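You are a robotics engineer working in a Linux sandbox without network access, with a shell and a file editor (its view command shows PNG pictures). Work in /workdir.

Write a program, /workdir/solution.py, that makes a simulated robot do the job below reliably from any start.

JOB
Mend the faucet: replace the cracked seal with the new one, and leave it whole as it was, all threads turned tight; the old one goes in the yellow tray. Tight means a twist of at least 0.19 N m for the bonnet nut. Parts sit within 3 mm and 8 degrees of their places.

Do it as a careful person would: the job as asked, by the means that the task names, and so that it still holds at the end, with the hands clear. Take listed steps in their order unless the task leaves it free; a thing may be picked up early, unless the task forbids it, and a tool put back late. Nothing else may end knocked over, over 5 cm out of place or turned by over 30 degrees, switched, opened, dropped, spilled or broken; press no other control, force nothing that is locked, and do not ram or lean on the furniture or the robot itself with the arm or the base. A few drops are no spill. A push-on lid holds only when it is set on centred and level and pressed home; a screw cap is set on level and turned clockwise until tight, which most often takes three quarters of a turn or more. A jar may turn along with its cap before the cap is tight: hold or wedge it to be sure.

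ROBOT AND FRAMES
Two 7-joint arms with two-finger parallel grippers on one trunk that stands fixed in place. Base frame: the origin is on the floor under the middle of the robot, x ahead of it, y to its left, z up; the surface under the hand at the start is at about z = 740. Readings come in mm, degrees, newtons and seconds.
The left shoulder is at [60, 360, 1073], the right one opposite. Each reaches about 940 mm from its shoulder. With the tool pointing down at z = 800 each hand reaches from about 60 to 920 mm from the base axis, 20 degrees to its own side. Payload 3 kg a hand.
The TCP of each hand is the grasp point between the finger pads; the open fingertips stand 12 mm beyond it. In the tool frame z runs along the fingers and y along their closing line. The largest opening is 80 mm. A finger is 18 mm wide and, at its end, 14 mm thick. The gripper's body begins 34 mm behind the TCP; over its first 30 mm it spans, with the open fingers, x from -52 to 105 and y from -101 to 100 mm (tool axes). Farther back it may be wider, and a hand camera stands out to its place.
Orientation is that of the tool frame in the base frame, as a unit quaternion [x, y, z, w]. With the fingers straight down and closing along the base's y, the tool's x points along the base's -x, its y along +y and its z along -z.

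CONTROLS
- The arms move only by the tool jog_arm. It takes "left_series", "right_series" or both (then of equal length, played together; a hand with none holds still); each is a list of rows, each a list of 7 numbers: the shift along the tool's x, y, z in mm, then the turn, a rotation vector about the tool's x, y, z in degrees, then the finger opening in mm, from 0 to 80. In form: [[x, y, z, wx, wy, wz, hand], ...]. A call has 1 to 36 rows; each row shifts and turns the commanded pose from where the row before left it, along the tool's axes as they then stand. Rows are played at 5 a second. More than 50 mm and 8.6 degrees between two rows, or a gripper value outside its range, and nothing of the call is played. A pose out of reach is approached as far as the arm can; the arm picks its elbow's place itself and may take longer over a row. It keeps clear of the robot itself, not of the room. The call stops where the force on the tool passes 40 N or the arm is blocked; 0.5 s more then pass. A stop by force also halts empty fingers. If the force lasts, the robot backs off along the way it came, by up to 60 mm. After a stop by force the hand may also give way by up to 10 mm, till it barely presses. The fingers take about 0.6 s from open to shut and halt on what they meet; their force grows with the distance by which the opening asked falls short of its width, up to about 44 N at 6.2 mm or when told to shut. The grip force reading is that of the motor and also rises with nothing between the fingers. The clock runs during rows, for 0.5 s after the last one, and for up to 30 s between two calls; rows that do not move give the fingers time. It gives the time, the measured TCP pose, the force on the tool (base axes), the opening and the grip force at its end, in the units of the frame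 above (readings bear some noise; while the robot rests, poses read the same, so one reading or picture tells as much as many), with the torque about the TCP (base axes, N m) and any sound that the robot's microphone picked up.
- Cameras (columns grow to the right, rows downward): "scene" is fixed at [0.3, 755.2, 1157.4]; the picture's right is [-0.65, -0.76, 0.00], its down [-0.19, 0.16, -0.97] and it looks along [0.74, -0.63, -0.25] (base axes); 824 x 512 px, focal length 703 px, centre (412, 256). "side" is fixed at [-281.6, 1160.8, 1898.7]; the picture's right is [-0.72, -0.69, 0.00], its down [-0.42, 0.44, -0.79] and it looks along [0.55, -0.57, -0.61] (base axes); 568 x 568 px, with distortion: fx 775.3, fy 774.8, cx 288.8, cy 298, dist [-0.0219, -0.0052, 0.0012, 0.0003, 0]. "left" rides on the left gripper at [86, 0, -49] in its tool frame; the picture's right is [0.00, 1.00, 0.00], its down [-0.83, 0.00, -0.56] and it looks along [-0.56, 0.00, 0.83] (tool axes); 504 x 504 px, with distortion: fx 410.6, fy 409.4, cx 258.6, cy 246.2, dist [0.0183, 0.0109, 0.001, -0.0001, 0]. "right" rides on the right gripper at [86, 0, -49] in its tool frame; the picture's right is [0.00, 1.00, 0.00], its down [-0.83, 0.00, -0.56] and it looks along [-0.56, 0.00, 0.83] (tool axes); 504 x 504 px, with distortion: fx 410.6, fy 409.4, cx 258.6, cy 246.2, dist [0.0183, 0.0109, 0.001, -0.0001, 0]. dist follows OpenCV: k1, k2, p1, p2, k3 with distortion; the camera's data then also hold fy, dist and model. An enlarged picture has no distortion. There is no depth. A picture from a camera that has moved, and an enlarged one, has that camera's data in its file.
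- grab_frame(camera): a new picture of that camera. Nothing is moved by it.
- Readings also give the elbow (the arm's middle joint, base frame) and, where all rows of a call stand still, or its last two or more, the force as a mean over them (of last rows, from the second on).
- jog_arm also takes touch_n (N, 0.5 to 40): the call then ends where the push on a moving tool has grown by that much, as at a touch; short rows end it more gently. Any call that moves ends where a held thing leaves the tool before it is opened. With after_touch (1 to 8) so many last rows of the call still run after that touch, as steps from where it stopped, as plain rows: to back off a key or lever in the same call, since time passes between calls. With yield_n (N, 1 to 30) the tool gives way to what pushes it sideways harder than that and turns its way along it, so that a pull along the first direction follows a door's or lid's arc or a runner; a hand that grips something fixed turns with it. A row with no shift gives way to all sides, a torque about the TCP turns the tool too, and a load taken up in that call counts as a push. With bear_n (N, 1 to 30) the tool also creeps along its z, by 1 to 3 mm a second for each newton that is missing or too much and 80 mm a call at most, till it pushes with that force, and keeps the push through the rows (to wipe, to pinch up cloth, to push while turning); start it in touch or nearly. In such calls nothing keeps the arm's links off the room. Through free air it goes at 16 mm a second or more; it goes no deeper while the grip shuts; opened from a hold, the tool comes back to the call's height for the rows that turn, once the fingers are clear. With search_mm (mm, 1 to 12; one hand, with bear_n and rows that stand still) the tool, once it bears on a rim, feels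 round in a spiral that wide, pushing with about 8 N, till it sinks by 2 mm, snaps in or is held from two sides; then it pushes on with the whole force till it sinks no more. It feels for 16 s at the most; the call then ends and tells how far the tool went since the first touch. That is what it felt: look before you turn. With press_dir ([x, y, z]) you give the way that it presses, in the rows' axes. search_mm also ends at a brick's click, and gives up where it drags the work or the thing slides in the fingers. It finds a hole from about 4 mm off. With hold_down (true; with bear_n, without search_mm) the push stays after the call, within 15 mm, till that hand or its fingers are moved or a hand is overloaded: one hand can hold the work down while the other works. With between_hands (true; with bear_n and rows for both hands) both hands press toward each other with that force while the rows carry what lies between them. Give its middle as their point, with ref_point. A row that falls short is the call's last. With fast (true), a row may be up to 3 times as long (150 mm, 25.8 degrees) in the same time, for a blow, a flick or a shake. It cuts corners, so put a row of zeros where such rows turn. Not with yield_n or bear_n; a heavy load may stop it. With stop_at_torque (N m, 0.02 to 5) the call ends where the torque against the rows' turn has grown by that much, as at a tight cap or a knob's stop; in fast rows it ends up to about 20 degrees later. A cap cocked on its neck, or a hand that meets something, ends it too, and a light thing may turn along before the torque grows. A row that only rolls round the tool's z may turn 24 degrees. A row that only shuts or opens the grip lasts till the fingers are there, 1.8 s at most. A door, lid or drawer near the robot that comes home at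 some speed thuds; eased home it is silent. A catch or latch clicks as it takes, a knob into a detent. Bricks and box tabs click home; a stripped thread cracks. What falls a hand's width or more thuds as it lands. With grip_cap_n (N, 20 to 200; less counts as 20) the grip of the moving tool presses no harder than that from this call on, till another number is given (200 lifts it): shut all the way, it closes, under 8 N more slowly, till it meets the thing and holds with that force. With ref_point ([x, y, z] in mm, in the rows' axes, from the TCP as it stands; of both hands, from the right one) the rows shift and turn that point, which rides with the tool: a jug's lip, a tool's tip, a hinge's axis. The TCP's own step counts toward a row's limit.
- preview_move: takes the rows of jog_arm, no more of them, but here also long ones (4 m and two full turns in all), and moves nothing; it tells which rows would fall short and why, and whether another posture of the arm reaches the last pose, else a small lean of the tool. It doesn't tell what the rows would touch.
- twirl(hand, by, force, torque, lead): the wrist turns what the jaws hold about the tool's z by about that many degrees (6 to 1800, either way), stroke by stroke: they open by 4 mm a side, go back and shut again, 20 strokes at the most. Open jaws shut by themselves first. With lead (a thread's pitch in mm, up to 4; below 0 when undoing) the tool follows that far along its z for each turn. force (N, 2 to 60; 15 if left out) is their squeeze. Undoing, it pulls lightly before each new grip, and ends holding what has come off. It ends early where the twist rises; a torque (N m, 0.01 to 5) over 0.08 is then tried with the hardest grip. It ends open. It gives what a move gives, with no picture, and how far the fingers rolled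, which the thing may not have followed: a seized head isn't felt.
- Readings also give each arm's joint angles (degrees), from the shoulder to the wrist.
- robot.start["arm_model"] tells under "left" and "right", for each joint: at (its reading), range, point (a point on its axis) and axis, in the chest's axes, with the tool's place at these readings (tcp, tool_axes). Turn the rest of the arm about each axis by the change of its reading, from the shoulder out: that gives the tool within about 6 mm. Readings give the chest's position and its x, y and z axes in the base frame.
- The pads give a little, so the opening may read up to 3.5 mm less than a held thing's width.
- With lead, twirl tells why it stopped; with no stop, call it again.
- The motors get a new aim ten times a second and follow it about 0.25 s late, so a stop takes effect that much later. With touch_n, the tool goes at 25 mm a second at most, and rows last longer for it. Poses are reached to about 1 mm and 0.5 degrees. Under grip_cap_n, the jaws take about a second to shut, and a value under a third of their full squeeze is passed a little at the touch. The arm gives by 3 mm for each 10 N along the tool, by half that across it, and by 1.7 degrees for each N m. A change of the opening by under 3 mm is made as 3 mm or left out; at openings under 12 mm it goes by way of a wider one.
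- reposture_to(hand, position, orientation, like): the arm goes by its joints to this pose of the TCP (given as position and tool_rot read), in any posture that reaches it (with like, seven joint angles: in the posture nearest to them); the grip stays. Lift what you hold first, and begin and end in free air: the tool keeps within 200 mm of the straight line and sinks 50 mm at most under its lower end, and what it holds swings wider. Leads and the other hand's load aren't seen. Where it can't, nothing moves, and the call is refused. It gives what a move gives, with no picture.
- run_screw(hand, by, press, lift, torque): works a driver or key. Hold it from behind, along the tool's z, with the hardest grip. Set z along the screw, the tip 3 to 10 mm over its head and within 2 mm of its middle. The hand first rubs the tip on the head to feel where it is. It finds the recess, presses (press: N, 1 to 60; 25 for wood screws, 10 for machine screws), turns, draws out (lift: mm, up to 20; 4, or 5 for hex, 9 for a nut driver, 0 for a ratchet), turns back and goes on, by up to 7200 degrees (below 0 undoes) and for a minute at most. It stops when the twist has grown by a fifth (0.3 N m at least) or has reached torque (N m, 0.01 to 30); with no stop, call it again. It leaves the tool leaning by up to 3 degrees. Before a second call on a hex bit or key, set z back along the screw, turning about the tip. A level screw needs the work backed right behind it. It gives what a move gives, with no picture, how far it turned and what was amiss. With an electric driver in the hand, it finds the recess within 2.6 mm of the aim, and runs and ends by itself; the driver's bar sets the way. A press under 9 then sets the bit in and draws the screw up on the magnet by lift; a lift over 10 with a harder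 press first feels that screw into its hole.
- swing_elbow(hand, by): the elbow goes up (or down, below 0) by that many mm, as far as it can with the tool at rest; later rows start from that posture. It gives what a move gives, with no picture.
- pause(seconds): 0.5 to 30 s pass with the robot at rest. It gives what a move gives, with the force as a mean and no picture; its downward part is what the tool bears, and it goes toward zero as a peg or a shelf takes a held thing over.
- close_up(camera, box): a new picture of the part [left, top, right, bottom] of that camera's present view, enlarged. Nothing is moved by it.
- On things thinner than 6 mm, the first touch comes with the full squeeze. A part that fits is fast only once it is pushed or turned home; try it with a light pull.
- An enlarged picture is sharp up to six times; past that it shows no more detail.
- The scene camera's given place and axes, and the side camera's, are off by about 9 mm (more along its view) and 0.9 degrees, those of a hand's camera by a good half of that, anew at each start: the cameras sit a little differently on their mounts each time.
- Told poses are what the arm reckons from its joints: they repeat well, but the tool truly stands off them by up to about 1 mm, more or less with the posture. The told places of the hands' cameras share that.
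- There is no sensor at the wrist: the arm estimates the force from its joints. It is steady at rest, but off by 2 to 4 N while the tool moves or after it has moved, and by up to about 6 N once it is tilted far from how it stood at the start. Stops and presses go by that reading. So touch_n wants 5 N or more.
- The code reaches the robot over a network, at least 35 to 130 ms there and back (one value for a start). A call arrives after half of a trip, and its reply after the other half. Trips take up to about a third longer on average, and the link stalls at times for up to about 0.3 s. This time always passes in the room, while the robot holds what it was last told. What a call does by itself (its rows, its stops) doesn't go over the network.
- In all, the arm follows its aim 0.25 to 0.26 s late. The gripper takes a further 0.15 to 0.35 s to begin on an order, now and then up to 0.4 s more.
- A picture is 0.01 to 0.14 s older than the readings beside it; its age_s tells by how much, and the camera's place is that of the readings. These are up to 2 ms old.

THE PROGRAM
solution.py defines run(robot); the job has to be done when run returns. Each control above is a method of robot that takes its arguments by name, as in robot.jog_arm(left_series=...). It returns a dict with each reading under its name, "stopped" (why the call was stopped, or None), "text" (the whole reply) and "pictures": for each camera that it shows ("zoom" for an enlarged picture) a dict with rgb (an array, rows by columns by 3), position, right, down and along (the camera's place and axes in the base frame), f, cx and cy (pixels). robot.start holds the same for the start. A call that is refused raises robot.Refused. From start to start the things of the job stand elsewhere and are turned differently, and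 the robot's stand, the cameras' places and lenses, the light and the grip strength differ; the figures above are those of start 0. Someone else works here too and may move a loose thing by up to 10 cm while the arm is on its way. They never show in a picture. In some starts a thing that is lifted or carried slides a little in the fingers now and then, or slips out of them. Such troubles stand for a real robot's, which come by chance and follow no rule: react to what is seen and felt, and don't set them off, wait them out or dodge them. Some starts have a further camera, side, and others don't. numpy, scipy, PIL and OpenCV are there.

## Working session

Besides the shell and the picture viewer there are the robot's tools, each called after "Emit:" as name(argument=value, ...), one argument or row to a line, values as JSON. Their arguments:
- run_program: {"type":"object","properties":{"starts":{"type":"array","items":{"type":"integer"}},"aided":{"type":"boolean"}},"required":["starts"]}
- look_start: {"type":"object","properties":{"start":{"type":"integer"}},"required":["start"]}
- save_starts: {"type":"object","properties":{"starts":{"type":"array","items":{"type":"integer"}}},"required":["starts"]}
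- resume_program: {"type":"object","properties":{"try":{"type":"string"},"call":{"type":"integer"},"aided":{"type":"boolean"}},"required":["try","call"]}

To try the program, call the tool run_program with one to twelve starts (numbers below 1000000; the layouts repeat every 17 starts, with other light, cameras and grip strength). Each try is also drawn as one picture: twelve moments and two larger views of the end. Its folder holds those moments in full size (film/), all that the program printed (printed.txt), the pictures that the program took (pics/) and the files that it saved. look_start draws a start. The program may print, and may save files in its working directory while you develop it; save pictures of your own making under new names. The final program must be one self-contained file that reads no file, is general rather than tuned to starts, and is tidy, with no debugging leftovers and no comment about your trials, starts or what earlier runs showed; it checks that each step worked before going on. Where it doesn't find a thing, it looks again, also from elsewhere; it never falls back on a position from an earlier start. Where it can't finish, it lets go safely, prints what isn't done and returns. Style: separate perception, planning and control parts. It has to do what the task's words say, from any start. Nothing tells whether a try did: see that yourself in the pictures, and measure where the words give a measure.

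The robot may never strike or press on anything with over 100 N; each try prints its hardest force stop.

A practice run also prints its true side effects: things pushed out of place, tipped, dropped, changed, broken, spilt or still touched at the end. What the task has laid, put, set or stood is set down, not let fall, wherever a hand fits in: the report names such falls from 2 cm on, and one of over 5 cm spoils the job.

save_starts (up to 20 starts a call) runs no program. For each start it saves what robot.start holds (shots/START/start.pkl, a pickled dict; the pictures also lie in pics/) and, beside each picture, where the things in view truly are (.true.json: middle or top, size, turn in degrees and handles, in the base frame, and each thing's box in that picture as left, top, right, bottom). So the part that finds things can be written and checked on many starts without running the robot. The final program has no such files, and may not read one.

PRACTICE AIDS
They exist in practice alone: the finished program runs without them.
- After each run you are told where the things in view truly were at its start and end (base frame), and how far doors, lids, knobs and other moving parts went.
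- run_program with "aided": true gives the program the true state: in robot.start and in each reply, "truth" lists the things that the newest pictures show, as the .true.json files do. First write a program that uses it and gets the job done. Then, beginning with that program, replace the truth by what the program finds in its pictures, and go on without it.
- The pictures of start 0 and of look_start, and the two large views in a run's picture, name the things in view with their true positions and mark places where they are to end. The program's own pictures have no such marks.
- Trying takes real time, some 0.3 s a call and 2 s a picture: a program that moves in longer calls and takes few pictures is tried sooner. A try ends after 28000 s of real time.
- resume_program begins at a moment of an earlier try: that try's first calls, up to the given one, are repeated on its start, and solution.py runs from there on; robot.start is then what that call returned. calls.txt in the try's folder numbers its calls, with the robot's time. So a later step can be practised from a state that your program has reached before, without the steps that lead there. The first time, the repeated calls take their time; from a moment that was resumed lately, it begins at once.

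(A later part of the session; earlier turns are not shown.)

```bash
cd /workdir; cat src/30_perception.py
```

```text
# ---------------------------------------------------------------- perception

# Each colour's range of greenness and of warmth, as log ratios counted from the table's own.
COLOURS = {
    "table": ((-0.045, 0.2), (-0.2, 0.25)),
    "grey": ((-0.25, -0.05), (-0.17, 0.33)),
    "navy": ((-0.25, 0.0), (-0.7, -0.13)),
    "blue": ((-0.3, 0.4), (-4.0, -0.55)),
    "red": ((-3.0, -0.35), (0.4, 4.0)),
    "brown": ((-0.25, 0.03), (0.3, 1.1)),
    "brass": ((0.06, 2.0), (0.5, 4.0)),
}
SHADES = {**{name: name for name in COLOURS}, "chrome": "grey"}
NUMBERS = {name: list(COLOURS).index(shade) for name, shade in SHADES.items()}


class Camera:
    """A hand's camera: how it sits off its told place, and the tint in which it shows the table."""

    def __init__(self):
        self.mount, self.cast = Pose(), None

    def balance(self, tints):
        """Takes the cast out of a picture's tints; the first picture has to show mostly table."""
        if self.cast is None:
            pixels = tints.reshape(-1, 2)
            self.cast = np.median(pixels[pixels[:, 0] > np.percentile(pixels[:, 0], 30)], axis=0)
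        return tints - self.cast


class View:
    """One picture freed of distortion, its camera's pose, and the fingers that stand in it."""

    def __init__(self, picture, camera, fingers=()):
        self.focus = np.array([picture["f"], picture.get("fy", picture["f"])])
        self.centre = np.array([picture["cx"], picture["cy"]])
        axes = np.transpose([picture["right"], picture["down"], picture["along"]])
        self.told = Pose(picture["position"], Rotation.from_matrix(axes).as_matrix())
        self.camera, self.fingers = self.told @ camera.mount, list(fingers)
        lens = np.eye(3)
        lens[[0, 1], [0, 1]], lens[:2, 2] = self.focus, self.centre
        rgb = cv2.undistort(np.float32(picture["rgb"]), lens, np.array(picture.get("dist", [0.0] * 5)))
        self.size = np.array(rgb.shape[1::-1])
        self.image = cv2.GaussianBlur(np.log(rgb + 30), (0, 0), 0.8)
        red, green, blue = cv2.split(np.log(cv2.GaussianBlur(rgb, (0, 0), 1.5) + 4))
        self.tints = camera.balance(np.dstack([green - (red + blue) / 2, red - blue]))
        hidden = [self.cover(pose.carry(solid.corners)) for shape, pose in self.fingers for solid in shape.solids]
        self.colours = {name: self.likeness(*ranges) * ~np.any(hidden, axis=0) for name, ranges in COLOURS.items()}

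    def likeness(self, greenness, warmth):
        """For each pixel, from 1 (well within these ranges) to -1."""
        low, high = np.transpose([greenness, warmth])
        within = np.minimum(self.tints - low, high - self.tints) / (0.02, 0.08)
        return np.float32(within.min(2).clip(-1, 1))

    def project(self, points):
        """The pixels of points, and how many pixels a millimetre spans there."""
        local = self.camera.local(points)
        depth = np.maximum(local[..., 2], 1e-3)
        return local[..., :2] / depth[..., None] * self.focus + self.centre, self.focus[0] / depth

    def holds(self, pixels):
        return ((pixels > 5) & (pixels < self.size - 6)).all(-1)

    def cover(self, corners):
        """The pixels that a convex solid with these corners covers, and a few more round them."""
        ahead = self.camera.local(corners)[:, 2] - 15
        front, back = corners[ahead > 0], corners[ahead <= 0]
        share = ahead[ahead > 0, None] / (ahead[ahead > 0, None] - ahead[ahead <= 0])
        cuts = front[:, None] + share[..., None] * (back - front[:, None])
        mask = np.zeros(self.size[::-1], np.uint8)
        if len(front):
            hull = cv2.convexHull(np.int32(self.project(np.vstack([front, *cuts]))[0]))
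            cv2.polylines(cv2.fillConvexPoly(mask, hull, 1), [hull], True, 1, 9)
        return mask > 0

    def nearest(self, things, rays):
        """How far each ray runs till it meets a finger or one of the placed shapes."""
        runs = [shape.hit(pose, self.camera.p, rays)[0] for shape, pose in [*self.fingers, *things]]
        return np.min([np.full(len(rays), np.inf), *runs], axis=0)


def sample(image, pixels):
    pixels = np.float32(pixels)
    return cv2.remap(image, pixels[..., 0], pixels[..., 1], cv2.INTER_LINEAR, borderMode=cv2.BORDER_REPLICATE)


class Outline:
    """A shape's visible edges in a view, each point paired with the sharp edge nearest to it."""

    def __init__(self, view, shape, pose, others, reach):
        points, directions = shape.edges(pose, view.camera.p)
        sight = pose.carry(points) - view.camera.p
        pixels, scale = view.project(pose.carry(points))
        seen = view.holds(pixels)
        seen[seen] = (view.nearest([(shape, pose), *others], unit(sight[seen]))
                      > np.linalg.norm(sight[seen], axis=1) - 0.5)
        self.view, self.points = view, points[seen]
        pixels, scale = pixels[seen], scale[seen]
        along = unit(view.project(pose.carry(self.points + directions[seen]))[0] - pixels)
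        self.normals = along[:, ::-1] * (1, -1)
        self.targets, self.weights = pixels, np.zeros(len(pixels))
        if len(pixels):
            spread = np.maximum(reach * scale, 1.5)
            offsets, self.weights = self.search(pixels, along, spread)
            self.targets = pixels + self.normals * offsets[:, None]
        self.grain = np.maximum(0.15 * scale, 0.5)

    def search(self, pixels, along, spread):
        """Looks across the edges; a shadow's soft border is told from a thing's by its width."""
        half = int(min(2.5 * spread.max(), 50)) + 6
        steps = np.arange(-half, half + 1)
        across = pixels[:, None] + self.normals[:, None] * steps[:, None]
        profiles = np.mean([sample(self.view.image, across + along[:, None] * k) for k in (-2, 0, 2)], axis=0)
        slopes = np.gradient(profiles, axis=1)
        soft = cv2.GaussianBlur(slopes, (17, 1), 4.0)
        tint = slopes - slopes.mean(2, keepdims=True)
        strength = np.linalg.norm(slopes - soft + 1.5 * tint, axis=2) * ((slopes * (slopes - soft)).sum(2) > 0)
        before, here, after = strength[:, :-2], strength[:, 1:-1], strength[:, 2:]
        merit = (here / (here + 0.04) * np.exp(-(steps[1:-1] / spread[:, None]) ** 2 / 2)
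                 * (here >= before) * (here > after) * self.view.holds(across[:, 1:-1]))
        best = np.arange(len(pixels)), merit.argmax(1)
        before, here, after = before[best], here[best], after[best]
        finer = (after - before) / (2 * np.maximum(2 * here - before - after, 1e-6))
        return steps[1:-1][best[1]] + finer.clip(-1, 1), (merit[best] > 0) * here ** 2 / (here ** 2 + 0.025 ** 2)

    def misses(self, pose):
        pixels = self.view.project(pose.carry(self.points))[0]
        return ((pixels - self.targets) * self.normals).sum(1) / self.grain


def fit_outline(views, shape, pose, slack, others=(), reaches=(3.0, 2.0, 1.2, 0.8, 0.5), axes=np.eye(3)):
    """Draws a pose onto the edges in the views; slack is how far it may shift and turn along the axes.
    Returns the pose and the share of its edges that the pictures bear out."""
    def posed(by):
        shift, twist = (by * slack).reshape(2, 3) @ axes.T
        return pose.turned(twist, pose.carry(shape.middle)).moved(shift)

    def misses(by):
        place = posed(by)
        return np.concatenate([outline.misses(place) for outline in outlines])

    change, ones = np.zeros(6), np.eye(6)
    for reach in reaches:
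        outlines = [Outline(view, shape, posed(change), others, reach) for view in views]
        trust = np.concatenate([outline.weights for outline in outlines])
        for _ in range(3):
            miss = misses(change)
            slopes = np.transpose([(misses(change + step) - miss) / 1e-3 for step in ones * 1e-3])
            weighted = slopes.T * 0.1 * trust / (1 + (miss / (3 * reach)) ** 2) ** 2
            change = change - np.linalg.solve(weighted @ slopes + ones, weighted @ miss + change)
    return posed(change), trust @ np.exp(-(misses(change) / 2.5) ** 2) / max(len(trust), 30)


def best(fits):
    return max(fits, key=lambda fit: fit[1])


class Evidence:
    """A view's colours, less what the things already known account for."""

    def __init__(self, view, known):
        self.view, self.known = view, known
        maps = {name: image.copy() for name, image in view.colours.items()}
        for shape, pose in known:
            for solid in shape.solids:
                covered = view.cover(pose.carry(solid.corners))
                names = [SHADES[solid.colour]] if solid.colour else ["grey", "navy", "brown"]
                for name in names + ["navy"] * (solid.colour == "chrome"):
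                    np.maximum(maps["table"], view.colours[name], out=maps["table"], where=covered)
                    np.minimum(maps[name], 0, out=maps[name], where=covered)
        self.maps = np.pad([maps[name] for name in COLOURS], ((0, 0), (1, 1), (1, 1)))

    def at(self, points, colours):
        """How well each point shows the colour of that number; 0 outside the picture."""
        pixels = (self.view.project(points)[0] + 1.5).clip(0, self.view.size + 1).astype(int)
        return self.maps[colours, pixels[..., 1], pixels[..., 0]]

    def merit(self, shape, pose, shifts):
        """For each shift of the pose: does the shape show its colours, with the table's round it?"""
        eye, middle = self.view.camera.p, pose.carry(shape.middle)
        pixel, scale = self.view.project(middle)
        if scale > 20 or (np.abs(pixel - self.view.centre) > self.view.size / 2 + scale * shape.radius).any():
            return np.zeros(len(shifts))
        side = np.linspace(-1.25, 1.25, 36) * shape.radius
        sheet = np.stack([*np.meshgrid(side, side), np.zeros((36, 36))], -1).reshape(-1, 3)
        rays = unit(Pose(middle, turn(swing(UP, unit(eye - middle)))).carry(sheet) - eye)
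        runs, solids, normals = shape.hit(pose, eye, rays)
        inside = np.isfinite(runs)
        around = (cv2.dilate(np.uint8(inside.reshape(36, 36)), np.ones((5, 5))).ravel() > 0) & ~inside
        runs[~inside] = np.linalg.norm(middle - eye)
        colours = np.array([solid.colour or "" for solid in shape.solids])[solids]
        mirrored = rays[:, 2] - 2 * (rays * normals).sum(1) * normals[:, 2]
        inside &= (colours != "") & ((colours != "chrome") | (mirrored > 0.15))
        weights = 0.7 * inside / max(inside.sum(), 1) + 0.3 * around / max(around.sum(), 1)
        used = np.flatnonzero(weights)
        used = used[self.view.nearest(self.known, rays[used]) > runs[used] - 8]
        numbers = [NUMBERS[colours[i] if inside[i] else "table"] for i in used]
        points = eye + rays[used] * runs[used, None]
        return self.at(points + shifts[:, None], np.array(numbers, int)) @ weights[used]


def square(half, count):
    """A level grid of shifts."""
    side = np.linspace(-half, half, count)
    return np.array([(x, y, 0) for x in side for y in side])


def level_grid(bounds, z):
    xs, ys = (np.arange(low, high, 5.0) for low, high in zip(*bounds))
    return np.stack(np.meshgrid(xs, ys, z, indexing="ij"), -1)[:, :, 0]


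def table_bounds(views):
    """The lowest and the highest x and y of the table top, as far as the views show it."""
    grid = level_grid([(0, -1200), (1500, 1200)], TABLE)
    shown = np.max([Evidence(view, []).at(grid, NUMBERS["table"]) for view in views], axis=0) > 0.5
    _, patches = cv2.connectedComponents(cv2.morphologyEx(np.uint8(shown), cv2.MORPH_OPEN, np.ones((9, 9))))
    top = grid[patches == np.bincount(patches.ravel())[1:].argmax() + 1, :2]
    return np.percentile(top, (0.3, 99.7), axis=0)


def likely_places(evidence, thing, bounds, count):
    """The places within the bounds where the most of the thing's colour is unaccounted for."""
    grid, size = level_grid(bounds, TABLE + min(thing.shape.middle[2], 40)), min(thing.shape.radius, 150)
    shown = np.max([item.at(grid, NUMBERS[thing.colour]) for item in evidence], axis=0).clip(0)
    shown = cv2.GaussianBlur(shown, (0, 0), size / 15, borderType=cv2.BORDER_CONSTANT)
    places = []
    while len(places) < count and shown.max() > 0.05:
        places.append(grid.reshape(-1, 3)[shown.argmax()])
        shown[np.linalg.norm(grid - places[-1], axis=2) < 1.2 * size] = 0
    return places


def match_colours(evidence, shape, guesses, span, turn_span):
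    """Slides and turns the guesses to where the colours agree best; gives (pose, merit), best first."""
    def slid(pose, shifts):
        merit = sum(item.merit(shape, pose, shifts) for item in evidence)
        return pose.moved(shifts[merit.argmax()]), merit.max()

    fits = sorted((slid(guess, square(span, 15)) for guess in guesses), key=lambda fit: -fit[1])[:5]
    for share in (0.5, 0.25, 0.12):
        fits = [best(slid(pose.turned(UP * angle, pose.carry(shape.middle)), square(span * share / 2, 7))
                     for angle in {-share * turn_span, 0.0, share * turn_span}) for pose, _ in fits]
    return sorted(fits, key=lambda fit: -fit[1])[:3]


def fit_thing(views, thing, guesses, slack, known):
    """The best fit of a thing from any of the guesses, turned about its axis as its marks show."""
    reaches = np.array([4.0, 2.5, 1.5, 0.9, 0.5]) * max(thing.shape.radius / 80, 1)
    pose, support = best(fit_outline(views, thing.shape, guess, slack, known, reaches) for guess in guesses)
    spins = [fit_outline(views, thing.shape, spun, slack, known, reaches[2:]) for spun in thing.spun(pose)]
    return best([(pose, support + 0.005), *spins])


def colour_merit(evidence, thing, pose):
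    return max(item.merit(thing.shape, pose, np.zeros((1, 3)))[0] for item in evidence)


def fit_resting(evidence, thing, guesses):
    """Fits a thing that rests near one of the guesses, and scores it by its edges and its colours.
    Several views may also show that a part lies propped on something."""
    views, known = [item.view for item in evidence], evidence[0].known
    slack = (5, 5, 0.5, 0.3, 0.3, 10) if abs(guesses[0].R[2, 2]) > 0.999 else (5, 5, 1.5, 5, 5, 10)
    pose, support = fit_thing(views, thing, guesses, slack, known)
    if len(views) > 1 and isinstance(thing, Part):
        propped, more = fit_outline(views, thing.shape, pose, (5, 5, 4, 12, 12, 12), known, (6, 4, 2, 1, 0.5))
        if more > support + 0.12 and thing.shape.lowest(propped) > TABLE - 2:
            pose, support = propped, more
    return pose, support * colour_merit(evidence, thing, pose)


def identify(views, thing, known, bounds, level=TABLE):
    """Where within the bounds the thing most likely rests, and its score there."""
    evidence = [Evidence(view, known) for view in views]
    places, matches = likely_places(evidence, thing, bounds, 3), []
    for rest in thing.rests:
        guesses = [pose for place in places for pose in thing.postures(rest, place, level)]
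        matches += match_colours(evidence, thing.shape, guesses, min(0.8 * thing.shape.radius, 120), 20)
    least = 0.6 * max([merit for _, merit in matches], default=0)
    return best([(None, 0.0), *(fit_resting(evidence, thing, thing.both_ways(pose))
                                for pose, merit in matches if merit > least)])


def track(view, thing, known):
    """The pose and score of a thing that should rest about where it was seen or put."""
    evidence = [Evidence(view, known)]
    nearby, _ = match_colours(evidence, thing.shape, [thing.pose], 14, 8)[0]
    return fit_resting(evidence, thing, [thing.pose, nearby])


def fit_stacked(views, part, guesses, known, slack=(0.5, 0.5, 3, 2, 2, 6)):
    """The pose and score of a part on the faucet; its score is nil where the colours speak against it."""
    pose, support = fit_thing(views, part, guesses, slack, known)
    return pose, support * (colour_merit([Evidence(view, known) for view in views], part, pose) > -0.05)


def fit_held(view, part, pose, known):
    """The pose and score of a part that should be in the fingers, but may have slid down in them. One picture
    tells little of its distance: only a hard part's clear shift toward the camera or away is believed."""
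    def fit(play):
        return best(fit_outline([view], part.shape, pose.raised(height), (3, play, 3, 3, 3, 5), known, axes=axes)
                    for height in (0, -4, -9))

    axes = turn(UP * view.camera.heading)
    slid = fit(0.1)
    free = slid if part.squeeze else fit(3)
    return free if abs((free[0].p - pose.p) @ axes[:, 1]) > 2.5 and free[1] > slid[1] + 0.1 else slid


def calibrate(views, shape, pose, slack):
    """From one camera's views of an upright shape from several sides: the camera's true mount, the
    shape's pose (slack is how far it may shift), and how well the pictures bear them out."""
    def posed(by):
        mount = Pose(by[:3] * (4, 4, 6), turn(by[3:6] * 0.45))
        return mount, pose.turned(UP * by[6] * slack / 3).moved((*by[7:] * slack, 0))

    def misses(by):
        mount, place = posed(by)
        return np.concatenate([by, *(weight * ((told @ mount).carry(points) - place.carry(anchors)).ravel()
                                     for told, points, weight in sightings)])

    anchors = np.array([(-40, -40, 20), (40, -40, 170), (40, 40, 20), (-40, 40, 170)])
    change = np.zeros(9)
    for _ in range(2):
        mount, place = posed(change)
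        sightings = []
        for view in views:
            view.camera = view.told @ mount
            guesses = place, match_colours([Evidence(view, [])], shape, [place], 20, 0)[0][0]
            own, support = best(fit_outline([view], shape, guess, (8, 8, 8, 0.3, 0.3, 1), (), (7, 5, 3, 2, 1.2, 0.7))
                                for guess in guesses)
            weight = 1400 * support ** 3 / np.linalg.norm(own.p - view.camera.p)
            sightings.append((view.told, view.camera.local(own.carry(anchors)), weight))
        change = least_squares(misses, change, loss="soft_l1").x
    mount, place = posed(change)
    for view in views:
        view.camera = view.told @ mount
    return mount, place, fit_outline(views, shape, place, np.zeros(6), (), [0.7])[1]
```

```bash
cd /workdir; cat src/40_planning.py
```

```text
# ------------------------------------------------------------------ planning

HOVER = 45.0
LEANS = (0, 20, 35, -20, 45, -30, 52, -38, -45, 60)
# The leans, the step between headings and the clearance with which grasps are sought, ever more closely.
UPRIGHT = ([0], 15, 1.5)
SEARCHES = ((LEANS, 15, 7), (LEANS, 15, 1.5), (sorted(range(-44, 61, 3), key=abs), 5, 1.5))


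def facing(target, heading, distance, lean):
    """The tool pose whose camera has the target in the middle of its picture."""
    pose = tool_pose(target, heading, lean)
    return pose.moved(-pose.R @ (CAMERA + distance * np.array([-0.56, 0, 0.83])))


def backed(pose, distance=HOVER):
    return pose @ Pose((0, 0, -distance))


def fingertip_at(point, heading, lean, side):
    """The pose of the wide open hand that has the end of one finger at that point."""
    pose = tool_pose(point, heading, lean) @ Pose((9 * np.sign(lean), -47 * side, -12))
    return pose.raised(point[2] - FINGER.lowest(pose))


def fanned(step):
    """Turns from none to a half turn, to either side by turns."""
    return sorted(np.arange(step - 180, 181, step), key=abs)


class Reach:
    """One arm's build: the tool poses it can take, and the straight ways between them."""

    UPPER_ARM, FOREARM, STRETCH = 327.0, 393.0, 717.0

    def __init__(self, start, side):
        chest = Pose(start["chest position"], np.transpose(start["chest axes"]))
        self.shoulder = chest.carry(start["arm_model"][side]["point"][0])
        self.inward = 1.0 if side == "right" else -1.0
        self.middle_roll = np.mean(start["arm_model"][side]["range"][-1])
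        self.posture = list(start["arm_model"][side]["at"])
        self.rest = tool_pose(self.shoulder + (420, 30 * self.inward, 175), 180, 14)

    def middle_heading(self, point):
        return bearing(point - self.shoulder) + 180 + 45 * self.inward

    def angles(self, pose):
        """The tool's heading, counted within the wrist's range, and its lean as a rotation vector."""
        lean, middle = swing(-UP, pose.R[:, 2]), self.middle_heading(pose.p)
        return middle + wrap(bearing(turn(-lean) @ pose.R[:, 0]) - middle), lean

    def joints(self, pose):
        """The places of the wrist and the elbow, with the elbow up."""
        along, flange = pose.R[:, 2], pose.carry((0, 0, -207))
        elbow = self.shoulder
        for _ in range(2):
            wrist = flange + 88 * unit(np.cross(np.cross(along, elbow - flange), along))
            span = np.linalg.norm(wrist - self.shoulder)
            outward = unit(wrist - self.shoulder)
            out = min((span ** 2 + self.UPPER_ARM ** 2 - self.FOREARM ** 2) / (2 * span), self.UPPER_ARM)
            elbow = (self.shoulder + out * outward
                     + np.sqrt(max(self.UPPER_ARM ** 2 - out ** 2, 0)) * unit(UP - outward * outward[2]))
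        return wrist, elbow

    def roll(self, pose):
        """How far the last joint stands from the middle of its range at that tool pose."""
        return wrap(bearing(pose.local(self.joints(pose)[0])) - 45 * self.inward)

    def relaxed(self, pose):
        """Whether the wrist is bent well down at that tool pose, with the forearm twisted little."""
        forward = unit(pose.carry((0, 0, -207)) - self.joints(pose)[1])
        aside = unit(np.cross(UP, forward))
        along, down, across = pose.R[:, 2] @ np.transpose([forward, np.cross(aside, forward), aside])
        return bearing((along, down)) > 18 and abs(bearing((down, across))) < 54

    def limbs(self, pose, gap):
        """The shapes and poses of the arm at that tool pose; None if it cannot take the pose."""
        if (np.linalg.norm(pose.carry((0, 0, -207)) - self.shoulder) > self.STRETCH + 88
                or HAND.lowest(pose) < TABLE + 4):
            return None
        wrist, elbow = self.joints(pose)
        if not 230 < np.linalg.norm(wrist - self.shoulder) < self.STRETCH:
            return None
        along = unit(elbow - wrist)
        inner = self.inward * unit(np.cross(pose.R[:, 2], wrist - pose.p))
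        limbs = [*fingers(pose, gap), (HAND, pose), (WRIST, Pose(wrist, turn(swing(UP, inner)))),
                 (FOREARM, Pose(wrist, np.transpose([inner, np.cross(along, inner), along])))]
        return limbs if min(shape.lowest(place) for shape, place in limbs) > TABLE + 0.5 else None

    def path(self, corners, step, turn_step=7.0):
        """Poses along straight legs through the corners, easing in and out of each leg."""
        poses = []
        for a, b in zip(corners, corners[1:]):
            (heading_a, lean_a), (heading_b, lean_b) = self.angles(a), self.angles(b)
            rows = max(np.linalg.norm(b.p - a.p) / step,
                       (abs(heading_b - heading_a) + np.linalg.norm(lean_b - lean_a)) / turn_step)
            shares = np.ones(int(np.ceil(rows + 1e-6)) + (rows > 1))
            shares[[0, -1]] = 0.5
            for s in np.cumsum(shares) / shares.sum():
                level = tool_pose(a.p + s * (b.p - a.p), heading_a + s * (heading_b - heading_a))
                poses.append(level.turned(lean_a + s * (lean_b - lean_a)))
        return poses


class Planner:
    """Chooses one arm's ways, viewpoints, grasps and places, with the other arm at rest.
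    A load is a part and its pose in the tool's frame."""

    def __init__(self, bench, reach, other):
        self.bench, self.reach = bench, reach
        self.other_arm, self.missed = other.limbs(other.rest, 80), []

    def handy(self, pose):
        """Whether the pose lies ahead, leaves the wrist room to roll, bend and rise, and was not missed before."""
        reach = self.reach
        return (abs(bearing(pose.p - reach.shoulder)) < 65 and abs(reach.roll(pose)) < 155 and reach.relaxed(pose)
                and np.linalg.norm((reach.joints(pose)[0] - reach.shoulder)[:2]) > 240
                and not any(pose.near(goal, 70, 25) for goal in self.missed))

    def free(self, pose, gap, load=None, margin=1.5, but=None):
        """Whether the arm can take the pose with itself and its load clear of all else."""
        limbs = self.reach.limbs(pose, gap)
        if limbs is None:
            return False
        limbs += [(load[0].shape, pose @ load[1])] if load else []
        obstacles = self.bench.known(but) + self.other_arm
        return not any(shape.meets(place, *obstacle, margin) for shape, place in limbs for obstacle in obstacles)

    def clear_of(self, pose, gap, load):
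        """The nearest pose with room round it: straight up with a load, straight back without one."""
        way = UP if load else -pose.R[:, 2]
        poses = (pose.moved(way * distance) for distance in range(0, 130, 4))
        return next((pose for pose in poses if self.free(pose, gap, load, 7)), pose.moved(way * HOVER))

    def route(self, start, goal, gap, load, distance):
        """The corners of a short, low way to the goal that keeps that distance; None if there is none."""
        @cache
        def leg(a, b):
            for pose in self.reach.path([a, b], 16.0, 9.0)[::-1]:
                room = min(np.linalg.norm(pose.p - end.p) for end in (start, goal))
                if load and load[0].shape.lowest(pose @ load[1]) < TABLE + min(room / 3, 15) - 2:
                    return False
                if not self.free(pose, gap, load, min(room / 4 - 1, distance)):
                    return False
            return True

        def climb(way):
            """Steps upward, and aside where something overhangs."""
            for _ in range(9):
                steps = (way[-1].raised(25).moved(shift) for shift in sorted(square(18, 3), key=np.linalg.norm))
                way += islice((pose for pose in steps if leg(way[-1], pose)), 1)
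            return way[1:]

        def exits(end):
            back = backed(end, 70)
            return [[], [back], climb([end]), *([end.raised(rise)] for rise in rises),
                    *([back, back.raised(rise)] for rise in rises if end.R[2, 2] > -0.99)]

        def length(corners):
            return np.linalg.norm(np.diff([corner.p for corner in corners], axis=0), axis=1).sum()

        rises = (20, 45, 75, 110, 150, 200, 260, 330)
        ways = [[start, *out, *via, *into[::-1], goal]
                for via, out, into in product(([], [self.reach.rest]), exits(start), exits(goal))]
        return next((way[1:] for way in sorted(ways, key=length) if all(map(leg, way, way[1:]))), None)

    def sees(self, pose, target, but=None):
        """Whether nothing that stands beside the target hides it from the camera at that tool pose."""
        eye = pose.carry(CAMERA)
        return all(shape.hit(place, eye, unit(target - eye)[None])[0][0] > np.linalg.norm(target - eye) - 15
                   for shape, place in self.bench.known(but) if np.linalg.norm((place.p - target)[:2]) > 20)

    def viewpoint(self, target, side, distances):
        """A free pose with an open sight of the target, or None; side is counted from the shoulder's."""
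        for lean, distance in product((5, 20, -15), distances):
            pose = facing(target, bearing(self.reach.shoulder - target) + side, distance, lean)
            if self.handy(pose) and self.free(pose, 80, margin=20) and self.sees(pose, target):
                return pose
        return None

    def opening(self, part, pose, grasp, clearance=1.5):
        """An opening with which the hand gets to and from that grasp of the part at that pose."""
        def passes(tool, gap):
            return (self.free(tool, gap, margin=clearance, but=part) and not HAND.meets(tool, part.shape, pose, 1.5)
                    and not any(shape.meets(place, part.shape, pose, 0) for shape, place in fingers(tool, gap)))

        gaps = (part.opening, part.width + 11) if self.handy(grasp) else ()
        return next((gap for gap in gaps if all(passes(backed(grasp, back), gap) for back in (0, 20, HOVER))), None)

    def grasps(self, part, pose, leans=LEANS, step=15, clearance=1.5):
        """The free grasps of a part at that pose, each with its opening, the easiest first."""
        axis, usual = pose.R[:, 2], self.bench.faucet.pose.heading
        if abs(axis[2]) < 0.9:
            headings = bearing(axis) + fanned(180)
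        else:
            headings = pose.heading + fanned(90) if part is self.bench.handle else usual + fanned(step)
        if part.fitted:
            leans, headings = [0], [*headings, *(bearing(axis) + fanned(180))]
        return self.tried(part, pose, part.grips, leans, headings, clearance)

    def plain_grasps(self, part, pose):
        """The grasps that fitting takes: from straight above, and square to the part's key."""
        usual = self.bench.faucet.pose.heading
        headings = pose.heading + np.arange(0, 360, part.key) if part.key > 1 else usual + fanned(15)
        return self.tried(part, pose, part.grips[:1], [0], headings if pose.R[2, 2] > 0.99 else [])

    def tried(self, part, pose, heights, leans, headings, clearance=1.5):
        usual = self.bench.faucet.pose.heading
        headings = sorted(headings, key=lambda heading: abs(wrap(heading - usual - 3)))
        for height, lean, heading in product(heights, leans, headings):
            grasp = tool_pose(pose.carry(UP * height), heading, lean)
            grasp = grasp.raised(max(self.bench.level(grasp.p) + 1.4 - FINGER.lowest(grasp), 0))
            gap = self.opening(part, pose, grasp, clearance)
            if gap:
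                yield grasp, gap

    def slides(self, part, takers):
        """Straight shifts over the table that bring a hemmed-in part to where one of the takers can grasp it,
        or at least away from the faucet's stand."""
        def open_way(shift):
            poses = (part.pose.moved(unit(shift) * run) for run in np.linspace(8, np.linalg.norm(shift), 8))
            return not any(part.shape.meets(pose, *other, -1) for pose in poses for other in self.bench.known(but=part))

        def helps(shift):
            poses = (part.pose.moved(shift - unit(shift) * short) for short in (0, 4))
            return all(any(any(taker.grasps(part, pose, range(-30, 56, 5), 10)) for taker in takers) for pose in poses)

        faucet = self.bench.faucet.pose
        shifts = (turn(UP * way) @ faucet.R[:, 0] * run for run, way in product((25, 40, 55, 75, 110), fanned(15)))
        away = (part.middle - faucet.p) * (1, 1, 0)
        return [*islice(filter(helps, filter(open_way, shifts)), 6),
                *filter(open_way, [unit(away) * 42] if np.linalg.norm(away) < 140 else [])]

    def stroke(self, part, shift, dip):
        """A stroke of one fingertip that shifts a part, from behind it or, with a dip, pressing on its top:
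        the tool's first pose, the opening, and its last pose."""
        ahead, above = unit(shift), part.pose.carry(UP * part.shape.high[2] / 2) + UP * 100
        top = above - UP * (part.shape.hit(part.pose, above, -UP[None])[0][0] - dip)
        rear = ((part.pose.carry(part.shape.corners) - top) @ ahead).min()
        behind = Pose(top + ahead * (rear - 12)).at_height(self.bench.level(top) + 2).p
        for lean, offset, heading, side in product((0, 15, -15, 28, 42), (0, 11, 19) if dip else [0], fanned(10), (1, -1)):
            point = top + ahead * offset * (0.6 if lean else 1) if dip else behind
            first = fingertip_at(point, heading, lean, side)
            for more in (0, 12, 25, 35, -25) if self.handy(first) and self.free(first, 80, margin=0.5) else ():
                last = fingertip_at(point + shift + ahead * (8 if dip else 3), heading, lean + more, side)
                way = [backed(last), backed(first), *self.reach.path([last.raised(-dip), first.raised(-dip)], 12)]
                if self.handy(last) and all(self.free(pose, 80, margin=0.5, but=part) for pose in way):
                    return first, 80, last
        return None

    def placing(self, load, orientation, spot):
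        """The tool pose, so turned, that rests the load on the spot, with the opening to leave it by."""
        part, held = load
        tool = Pose(R=orientation)
        tool = tool.moved(spot - (tool @ held).carry(part.shape.middle))
        tool = tool.raised(spot[2] - min(part.shape.lowest(tool @ held), FINGER.lowest(tool) - 1.4))
        lifted = tool.raised(5)
        gap = self.free(lifted, part.width, load, but=part) and self.opening(part, lifted @ held, lifted)
        return (tool, gap) if gap else None

    def spots(self, part, taker):
        """Clear places on the table, those near the faucet and handy for the arms first."""
        def room(spot):
            return min(-cv2.pointPolygonTest(outline, spot[:2], True) for outline in outlines)

        def cost(spot):
            return np.linalg.norm(spot - anchors, axis=1) @ (1, 0.3, 0.3) + 6 * max(115 - room(spot), 0)

        anchors = [self.bench.faucet.pose.p, self.reach.shoulder, taker.reach.shoulder]
        outlines = [cv2.convexHull(np.float32(pose.carry(shape.corners)[:, :2]))
                    for shape, pose in self.bench.known(but=part)]
        grid = level_grid(self.bench.bounds + [(120, 0), (0, 0)], TABLE)[::6, ::6].reshape(-1, 3)
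        return sorted((spot for spot in grid if room(spot) > 70), key=cost)[:40]

    def can_go_on(self, part, pose, rest):
        """Whether there is the grasp that a part in that rest needs next: one to fit it, or one to stand it up."""
        if rest is STANDING:
            return any(self.plain_grasps(part, pose))
        return abs(pose.R[2, 2]) > 0.5 or any(grasp.R[:, 2] @ pose.R[:, 2] < -0.55
                                              for grasp, _ in self.grasps(part, pose, (45, -45, 35, -38), clearance=7))

    def parking(self, load, heading, taker, rest=STANDING):
        """A placing on the table in that rest, or leaning toward it, from which the taker can go on."""
        part, held = load
        up = held.R @ part.upward(rest, -held.R[2])
        if rest is STANDING and up[2] > -0.85:
            up = turn(unit(swing(up, -UP)) * part.rights_itself) @ up
        if up[2] > 0.1 or up[0] < -0.75:
            return None
        for spot, side in product(self.spots(part, taker), fanned(45)):
            level = tool_pose(spot, heading + side)
            placing = self.placing(load, level.turned(swing(level.R @ up, UP)).R, spot)
            if placing and taker.can_go_on(part, part.settled(placing[0] @ held, TABLE), rest):
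                return placing
        return None

    def discarding(self, load):
        """A placing in the tray, as level and as near its middle as the arm can reach."""
        shifts = sorted(product((0, 28, -28), (0, 14, -14), [4.5]), key=np.linalg.norm)
        for lean, shift, side in product((0, 15, -15, 28, 40), shifts, fanned(20)):
            spot = self.bench.tray.pose.carry(shift)
            level = tool_pose(spot, bearing(self.reach.shoulder - spot) + side, lean)
            placing = self.placing(load, level.R, spot)
            if placing and self.reach.limbs(placing[0].moved(12 * unit(spot - self.reach.shoulder)), placing[1]):
                return placing
        return None

    def seating(self, load):
        """The tool pose that has the load on its seat, turned as it fits."""
        (part, held), faucet = load, self.bench.faucet.pose
        seat = upright(faucet.carry(UP * part.seat.p[2]), faucet.heading)
        askew = wrap((seat @ held.inverse()).heading - faucet.heading)
        return seat.turned(UP * (wrap(askew, part.key) - askew)) @ held.inverse()
```

```bash
cd /workdir; cat src/50_control.py src/60_skills.py
```

```text
# ------------------------------------------------------------------- control

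class Trouble(Exception):
    """A step went otherwise than planned; looking again and retrying may mend it."""


class Bump(Trouble):
    """An arm met something that it did not expect."""


class Arm:
    """One arm and its camera. It keeps the pose last commanded (aim) beside the measured one (pose)."""

    def __init__(self, robot, side, planner):
        self.robot, self.side, self.plan, self.reach = robot, side, planner, planner.reach
        self.camera, self.load, self.gap, self.astray = Camera(), None, 80.0, False
        self.read(robot.start)
        self.aim = self.pose

    def read(self, reply):
        rotation = Rotation.from_quat(reply[self.side + "_tool_rot"]).as_matrix()
        self.pose = Pose(reply[self.side + "_position"], rotation)
        self.width = reply[self.side + "_finger_gap"]
        _, _, upper_twist, _, lower_twist, bend, roll = reply[self.side + "_joint angles"]
        self.roll = self.reach.inward * (self.reach.middle_roll - roll)
        self.contorted = abs(upper_twist) > 65 or abs(lower_twist) > 90 or bend < -10
        return reply["stopped"]

    def look(self):
        picture = self.robot.grab_frame(camera=self.side)["pictures"][self.side]
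        return View(picture, self.camera, fingers(self.pose, self.width))

    def play(self, poses, **options):
        """Goes through the poses, one row each; returns why it stopped early, if it did."""
        for first in range(0, len(poses), 36):
            goals = poses[first:first + 36]
            steps = [a.inverse() @ b for a, b in zip([self.aim, *goals], goals)]
            rows = [[*step.p.tolist(), *turn_vector(step.R).tolist(), float(self.gap)] for step in steps]
            stopped = self.read(self.robot.jog_arm(**{self.side + "_series": rows}, **options))
            self.aim = self.pose if stopped else goals[-1]
            if stopped:
                if "blocked" in stopped:
                    self.miss(poses[-1])
                return stopped
        return None

    def miss(self, goal):
        self.aim, self.astray = self.pose, True
        self.plan.missed.append(goal)

    def check_arrival(self):
        if not self.pose.near(self.aim, 6, 3):
            self.miss(self.aim)
            raise Trouble("the arm fell short of its goal")

    def move(self, *goals, step=35.0):
        """Moves through free air, and lets the aim follow what the arm then measures."""
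        poses = self.reach.path([self.aim, *goals], step)
        if self.touching(self.play(poses)):
            raise Bump(f"the {self.side} arm met something on its way")
        self.check_arrival()
        miss, twist = self.pose.p - self.aim.p, turn_vector(self.pose.R @ self.aim.R.T)
        self.aim = self.aim.turned(0.3 * twist).moved(miss * (0.8 if len(poses) * step > 80 else 0.3))

    @staticmethod
    def touching(stopped):
        if stopped and "left the tool" in stopped:
            raise Trouble("the part slipped out of the fingers")
        return bool(stopped)

    def feel(self, goal, force, step=3.0):
        """Moves straight to the goal till it touches; returns whether it did."""
        return self.touching(self.play(self.reach.path([self.aim, goal], step), touch_n=force))

    def shove(self, goal):
        """Goes straight to the goal for as long as what is in the way yields. The aim leads the tool by
        a few millimetres only, which bounds the force and gives a wedged soft part time to creep."""
        way, passed = self.reach.path([self.aim, goal], 0.2), -1
        while (reached := np.argmin([np.linalg.norm(pose.p - self.pose.p) for pose in way])) > passed:
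            passed = reached
            if self.play([way[min(reached + 40, len(way) - 1)]] * 30):
                return

    def search(self):
        """Bears down with what it holds, and feels round in a small spiral till that sinks in."""
        self.touching(self.play([self.aim] * 3, bear_n=8, search_mm=3))
        self.aim = self.pose

    def grip(self, gap):
        """Drives the fingers to an opening and returns the one they come to.
        They can make no small step, so where they are stopped just short of it they begin anew."""
        self.gap = gap
        if self.play([self.aim] * 2):
            for self.gap in (gap + 8, gap) if 0 < self.width - gap < 3 else (gap,):
                self.play([self.aim] * 2)
        return self.width

    def unwind(self):
        self.play([self.aim @ upright((0, 0, 0), np.sign(self.roll) * angle) for angle in range(8, 97, 8)])

    def twirl(self, **options):
        """Turns what is between the fingers; returns why it ended. The wrist needs room for the first stroke."""
        if abs(self.roll) > 130:
            self.unwind()
        stopped = self.read(self.robot.twirl(hand=self.side, **options)) or ""
        self.aim, self.gap = self.pose, min(self.width, 80.0)
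        if "passed its limit" in stopped or "blocked" in stopped:
            raise Bump(f"the {self.side} arm met something while it turned")
        return stopped

    def withdraw(self):
        """Gets the hand and its load out from between things, and unwinds a wrist that a twirl left wound up."""
        if not self.plan.free(self.aim, self.width, self.load, 4):
            self.move(self.plan.clear_of(self.aim, self.width, self.load), step=15)
        if abs(self.roll - self.reach.roll(self.aim)) > 180 and not self.contorted:
            self.unwind()

    def travel(self, goal, gap=None):
        """Goes to the goal round whatever is in the way; an empty hand opens to gap meanwhile."""
        self.withdraw()
        self.gap = gap or self.gap
        gap = self.width if self.load else max(self.gap, self.width)
        for distance, step in ((15, 25 if self.load else 35), (4, 10)):
            way = self.plan.route(self.aim, goal, gap, self.load, distance)
            if way:
                return self.move(*way, step=step)
        self.plan.missed.append(goal)
        raise Trouble(f"the {self.side} hand has no free way to its goal")

    def retire(self):
        """Goes to the rest pose, and by its joints into the posture that it began with.
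        A contorted arm may not get through a turn of the tool, so it rises as it is."""
        rest = self.reach.rest
        high = Pose((self.aim.p + rest.p) / 2, self.aim.R).at_height(rest.p[2] - 150)
        for goal in (high, self.aim.raised(150)) if self.contorted else (rest, high):
            with suppress(Trouble):
                self.travel(goal, None if self.load else 80)
                break
        if self.pose.p[2] < TABLE + 200:
            raise Trouble(f"the {self.side} hand does not get clear of the table")
        self.read(self.robot.reposture_to(hand=self.side, position=rest.p.tolist(), like=self.reach.posture,
                                          orientation=Rotation.from_matrix(rest.R).as_quat().tolist()))
        self.aim, self.astray = self.pose, False


class Skills:
    """Looking for things, taking them and setting them down, each with its checks."""

    SEEN, FITS = 0.22, 0.45

    def __init__(self, robot):
        self.robot, self.bench = robot, Bench()
        left, right = Reach(robot.start, "left"), Reach(robot.start, "right")
        self.left = Arm(robot, "left", Planner(self.bench, left, right))
        self.right = Arm(robot, "right", Planner(self.bench, right, left))
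        self.arms, self.busy = (self.left, self.right), self.left

    def go(self, arm, goal, gap=None):
        """Sends one arm to the goal, with the other at rest."""
        if self.busy is not arm:
            self.busy.retire()
            self.busy = arm
        arm.travel(goal, gap)

    def look_from(self, arm, pose):
        self.go(arm, pose, 80)
        return arm.look()

    def lookouts(self):
        """High poses from which the hands together see the whole table, then others at a slant."""
        middle = (self.left.reach.rest.p + self.right.reach.rest.p) / 2
        yield self.right, self.right.reach.rest
        yield self.left, self.left.reach.rest
        yield self.left, tool_pose(middle + (80, 40, 0), 180, 14)
        for side, ahead, across in product((0, 70, -70), (280, -80), (140, 420, -100, -300)):
            yield from islice(self.viewpoints(Pose(middle + (ahead, across, 0)).at_height(TABLE).p,
                                              [side], (520, 430)), 1)

    def viewpoints(self, target, sides, distances):
        choices = ((arm, arm.plan.viewpoint(target, side, distances)) for arm, side in product(self.arms, sides))
        return (choice for choice in choices if choice[1])

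    def close_looks(self, target, count, distances=(230, 330)):
        """So many views of the target from near by, from different sides."""
        return [self.look_from(*choice) for choice in islice(self.viewpoints(target, fanned(60), distances), count)]

    @staticmethod
    def recognise(fit, views, thing, *where):
        """Fits each shape that the thing may have, and leaves it with the one that fits best."""
        fits = []
        for shape in thing.shapes:
            thing.shape = shape
            fits.append((*fit(views, thing, *where), shape))
        pose, score, thing.shape = best(fits)
        return pose, score

    def find_on_faucet(self, part):
        """Looks whether a part lies on its own seat, however askew."""
        seat, known = self.bench.seat(part), self.bench.known()
        views = self.close_looks(seat.carry(part.shape.middle), 2)
        headings = np.arange(0, 360, 30) if part.period == 360 else [0]
        guesses = [pose.turned(UP * heading) for pose in part.perches(seat) for heading in headings]
        pose, score = self.recognise(fit_stacked, views, part, guesses, known, (2, 2, 4, 8, 8, 12))
        if score > self.FITS:
            part.found(pose, fitted=True)

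    def find_on_table(self, thing):
        """Searches first round the place where the thing was lost, then all over.
        What seems to be the thing has to pass a close look."""
        bench, mistaken = self.bench, []
        first = self.close_looks(Pose(thing.middle).at_height(TABLE).p, 1, (380, 300))
        for view in chain(first, (self.look_from(arm, pose) for arm, pose in self.lookouts())):
            bounds = table_bounds([view]) + [(15, 15), (-15, -15)]
            rough, score = self.recognise(identify, [view], thing, bench.known() + mistaken, bounds)
            if score > self.SEEN / 2:
                mistaken.append((thing.shape, rough))
                place = rough.carry(thing.shape.middle)
                views = self.close_looks(place, 2) if ((bounds[0] < place[:2]) & (place[:2] < bounds[1])).all() else []
                if views:
                    pose, score = self.recognise(identify, views, thing, bench.known(),
                                                 place[:2] + [(-60, -60), (60, 60)], bench.level(place))
                    agrees = pose and np.linalg.norm(pose.carry(thing.shape.middle) - place) < 8
                    if score > self.SEEN * (0.8 if agrees else 1.2):
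                        thing.found(pose)
                        return

    def find(self, thing):
        """Searches for a lost thing, first where it is more likely to have ended."""
        searches = [self.find_on_table]
        if self.bench.seat_is_open(thing):
            afar = np.linalg.norm((thing.middle - self.bench.faucet.pose.p)[:2]) > 90
            searches.insert(int(afar), self.find_on_faucet)
        for search in searches:
            search(thing)
            if thing.pose is not None:
                return
        raise Trouble(f"the {thing.name} is nowhere to be seen")

    def measure(self, view, thing, hidden=()):
        """Checks a thing's place in a view; returns by how much that had to change."""
        known = [*self.bench.known(but=thing), *hidden]
        if thing.fitted:
            pose, score = fit_stacked([view], thing, [thing.pose, *thing.perches(self.bench.seat(thing))], known)
        else:
            pose, score = track(view, thing, known)
        shift = np.linalg.norm(pose.carry(thing.shape.middle) - thing.middle)
        if score < (self.FITS if thing.fitted else self.SEEN / 2 if shift < 3 else self.SEEN):
            thing.lose()
            raise Trouble(f"the {thing.name} is not where it should be")
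        thing.pose = pose
        return shift

    def verify(self, thing):
        for view in self.close_looks(thing.middle, 1):
            self.measure(view, thing)

    def check_hold(self, arm):
        """Looks how the part now sits in the fingers."""
        part, held = arm.load
        pose, score = fit_held(arm.look(), part, arm.pose @ held, self.bench.known())
        touched = all(shape.meets(place, part.shape, pose, 4) for shape, place in fingers(arm.pose, arm.width))
        if score < self.FITS * (1 if part.squeeze else 0.8) or arm.width < part.width - 6 or not touched:
            raise Trouble(f"the {part.name} is not in the fingers as it should be")
        arm.load = part, arm.pose.inverse() @ pose

    def reach_for(self, arm, part, choose):
        """Brings the open fingers round a part; choose gives the grasp for its present pose.
        A loose part has to be seen twice in the same place, since someone may be moving it."""
        choice = choose()
        if choice and not arm.plan.sees(backed(choice[0]), part.middle, part):
            self.verify(part)
            choice = choose()
        for looks in range(6):
            if choice is None:
                break
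            self.go(arm, backed(choice[0]), choice[1])
            shift = self.measure(arm.look(), part) if arm.plan.sees(arm.aim, part.middle, part) else 0
            steady = part.fitted or looks > 0 and shift < 1.5
            choice = choose()
            if choice and steady and backed(choice[0]).near(arm.aim, 5, 20):
                self.go(arm, backed(choice[0], HOVER - 10), choice[1])
                if arm.feel(choice[0], 8, step=5):
                    arm.plan.missed += [] if part.fitted else [choice[0]]
                    raise Bump(f"the fingers touched something on their way to the {part.name}")
                arm.check_arrival()
                return choice
        raise Trouble(f"the {part.name} offers no steady grasp")

    def take(self, arm, part, pull=40):
        """Closes the fingers on the part and eases it off what it rests or sticks on, or else leaves it."""
        held = arm.pose.inverse() @ part.pose
        arm.grip(part.squeeze)
        grasp, arm.load = arm.pose, (part, held)
        part.put(None)
        try:
            if abs(arm.width - part.width + 1) > 4:
                raise Trouble(f"the fingers did not close on the {part.name}")
            if arm.feel(arm.aim.raised(16), pull, step=2):
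                raise Trouble(f"the {part.name} does not come away")
            self.check_hold(arm)
        except Trouble:
            with suppress(Trouble):
                arm.feel(grasp, 6)
            self.let_go(arm, part.opening)
            part.lose()
            raise

    def let_go(self, arm, gap, fitted=False):
        """Stops pressing, opens the fingers and backs off; the part is taken to stay where it was."""
        (part, held), arm.load = arm.load, None
        part.put(arm.pose @ held, fitted)
        arm.play([arm.pose.raised(0.5)])
        arm.grip(gap)
        arm.move(backed(arm.aim), step=12)

    def set_down(self, arm, choose):
        """Lowers the load till it touches and lets go; choose gives the placing for the present hold."""
        part = arm.load[0]
        for tool, gap in filter(None, (choose() for _ in range(4))):
            held = arm.load[1]
            self.go(arm, tool.raised(25))
            self.check_hold(arm)
            if arm.load[1].near(held, 2, 4):
                arm.move(tool.raised(10), step=8)
                if arm.feel(tool.raised(-5), 6, step=2) and arm.pose.p[2] > tool.p[2] + 6:
                    raise Trouble(f"something is under the {part.name}")
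                self.let_go(arm, gap)
                part.pose = part.settled(part.pose, self.bench.level(part.middle))
                self.measure(arm.look(), part)
                return
        raise Trouble(f"there is no place for the {part.name}")

    def park(self, arm, taker, rest=STANDING):
        self.set_down(arm, lambda: arm.plan.parking(arm.load, arm.aim.heading, taker.plan, rest))

    def put_aside(self, arm):
        """Empties a hand whose hold is in doubt; what it held has to be looked for afresh."""
        part = arm.load[0]
        if arm.grip(0) > 3:
            with suppress(Trouble):
                self.check_hold(arm)
            choices = (arm.plan.parking(arm.load, arm.aim.heading, arm.plan, rest) for rest in part.rests)
            for tool, _ in islice(filter(None, choices), 1):
                self.go(arm, tool.raised(30))
        self.lower_and_leave(arm)

    def lower_and_leave(self, arm):
        """Lowers whatever is in the fingers till it bears on something, and lets go."""
        part = arm.load[0]
        if arm.width > 3:
            arm.feel(arm.aim.at_height(TABLE + 12), 8)
        self.let_go(arm, part.opening)
        part.lose()

    def dislodge(self, part):
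        """Works a hemmed-in part out with a fingertip; a push is surer than a drag."""
        shifts = [] if part.fitted else self.left.plan.slides(part, [arm.plan for arm in self.arms])
        for dip, shift, arm in product((0, 3), shifts, self.arms):
            if arm.plan.stroke(part, shift, dip):
                first, _, last = self.reach_for(arm, part, lambda: arm.plan.stroke(part, shift, dip))
                if dip:
                    arm.feel(first.raised(-10), 5, step=1.5)
                    arm.play([arm.pose.raised(-dip - 0.5)] * 2)
                arm.shove(last.raised(arm.aim.p[2] - first.p[2]))
                part.pose = part.pose.moved(shift - unit(shift) * np.linalg.norm(last.p - arm.pose.p))
                arm.move(backed(arm.pose), step=12)
                return self.verify(part)
        part.lose()
        raise Trouble(f"neither hand can get at the {part.name}")

    def shift(self, part, taker, searches=(UPRIGHT,), rests=(STANDING,)):
        """Sets a part down at a clear spot, in the first way that either hand can; returns whether one can."""
        def choose():
            return next(((grasp, gap) for grasp, gap in arm.plan.grasps(part, part.pose, *search) if arm.plan.parking(
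                (part, grasp.inverse() @ part.pose), grasp.heading, taker.plan, rest)), None)

        for search, rest, arm in product(searches, rests, self.arms):
            if choose():
                self.reach_for(arm, part, choose)
                self.take(arm, part)
                self.park(arm, taker, rest)
                return True
        return False

    def make_ready(self, part, taker):
        """Moves and turns a part, or the parts that crowd it, till the taker has a plain grasp of it."""
        crowd = (other for other in self.bench.loose_near(part.middle, 110) if other is not part
                 and not any(any(arm.plan.grasps(part, part.pose, *UPRIGHT)) for arm in self.arms))
        for _ in range(6):
            if any(taker.plan.plain_grasps(part, part.pose)):
                return
            if not (self.shift(part, taker) or any(self.shift(other, self.left) for other in crowd)
                    or self.shift(part, taker, SEARCHES, part.rests)):
                self.dislodge(part)
        raise Trouble(f"the {part.name} does not come to stand within reach")

    def reach_plainly(self, arm, part):
        self.make_ready(part, arm)
        self.reach_for(arm, part, lambda: next(arm.plan.plain_grasps(part, part.pose), None))

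    def regain(self, bumped):
        """Straightens and empties the busy arm, checks what it may have bumped, and finds what was lost."""
        arm = self.busy
        suspects = self.bench.loose_near(arm.pose.p, 160) if bumped else ()
        if arm.contorted or arm.astray and not arm.load:
            arm.retire()
        if arm.load:
            self.put_aside(arm)
        for part in suspects:
            with suppress(Trouble):
                self.verify(part)
        for thing in self.bench.lost():
            self.find(thing)
```

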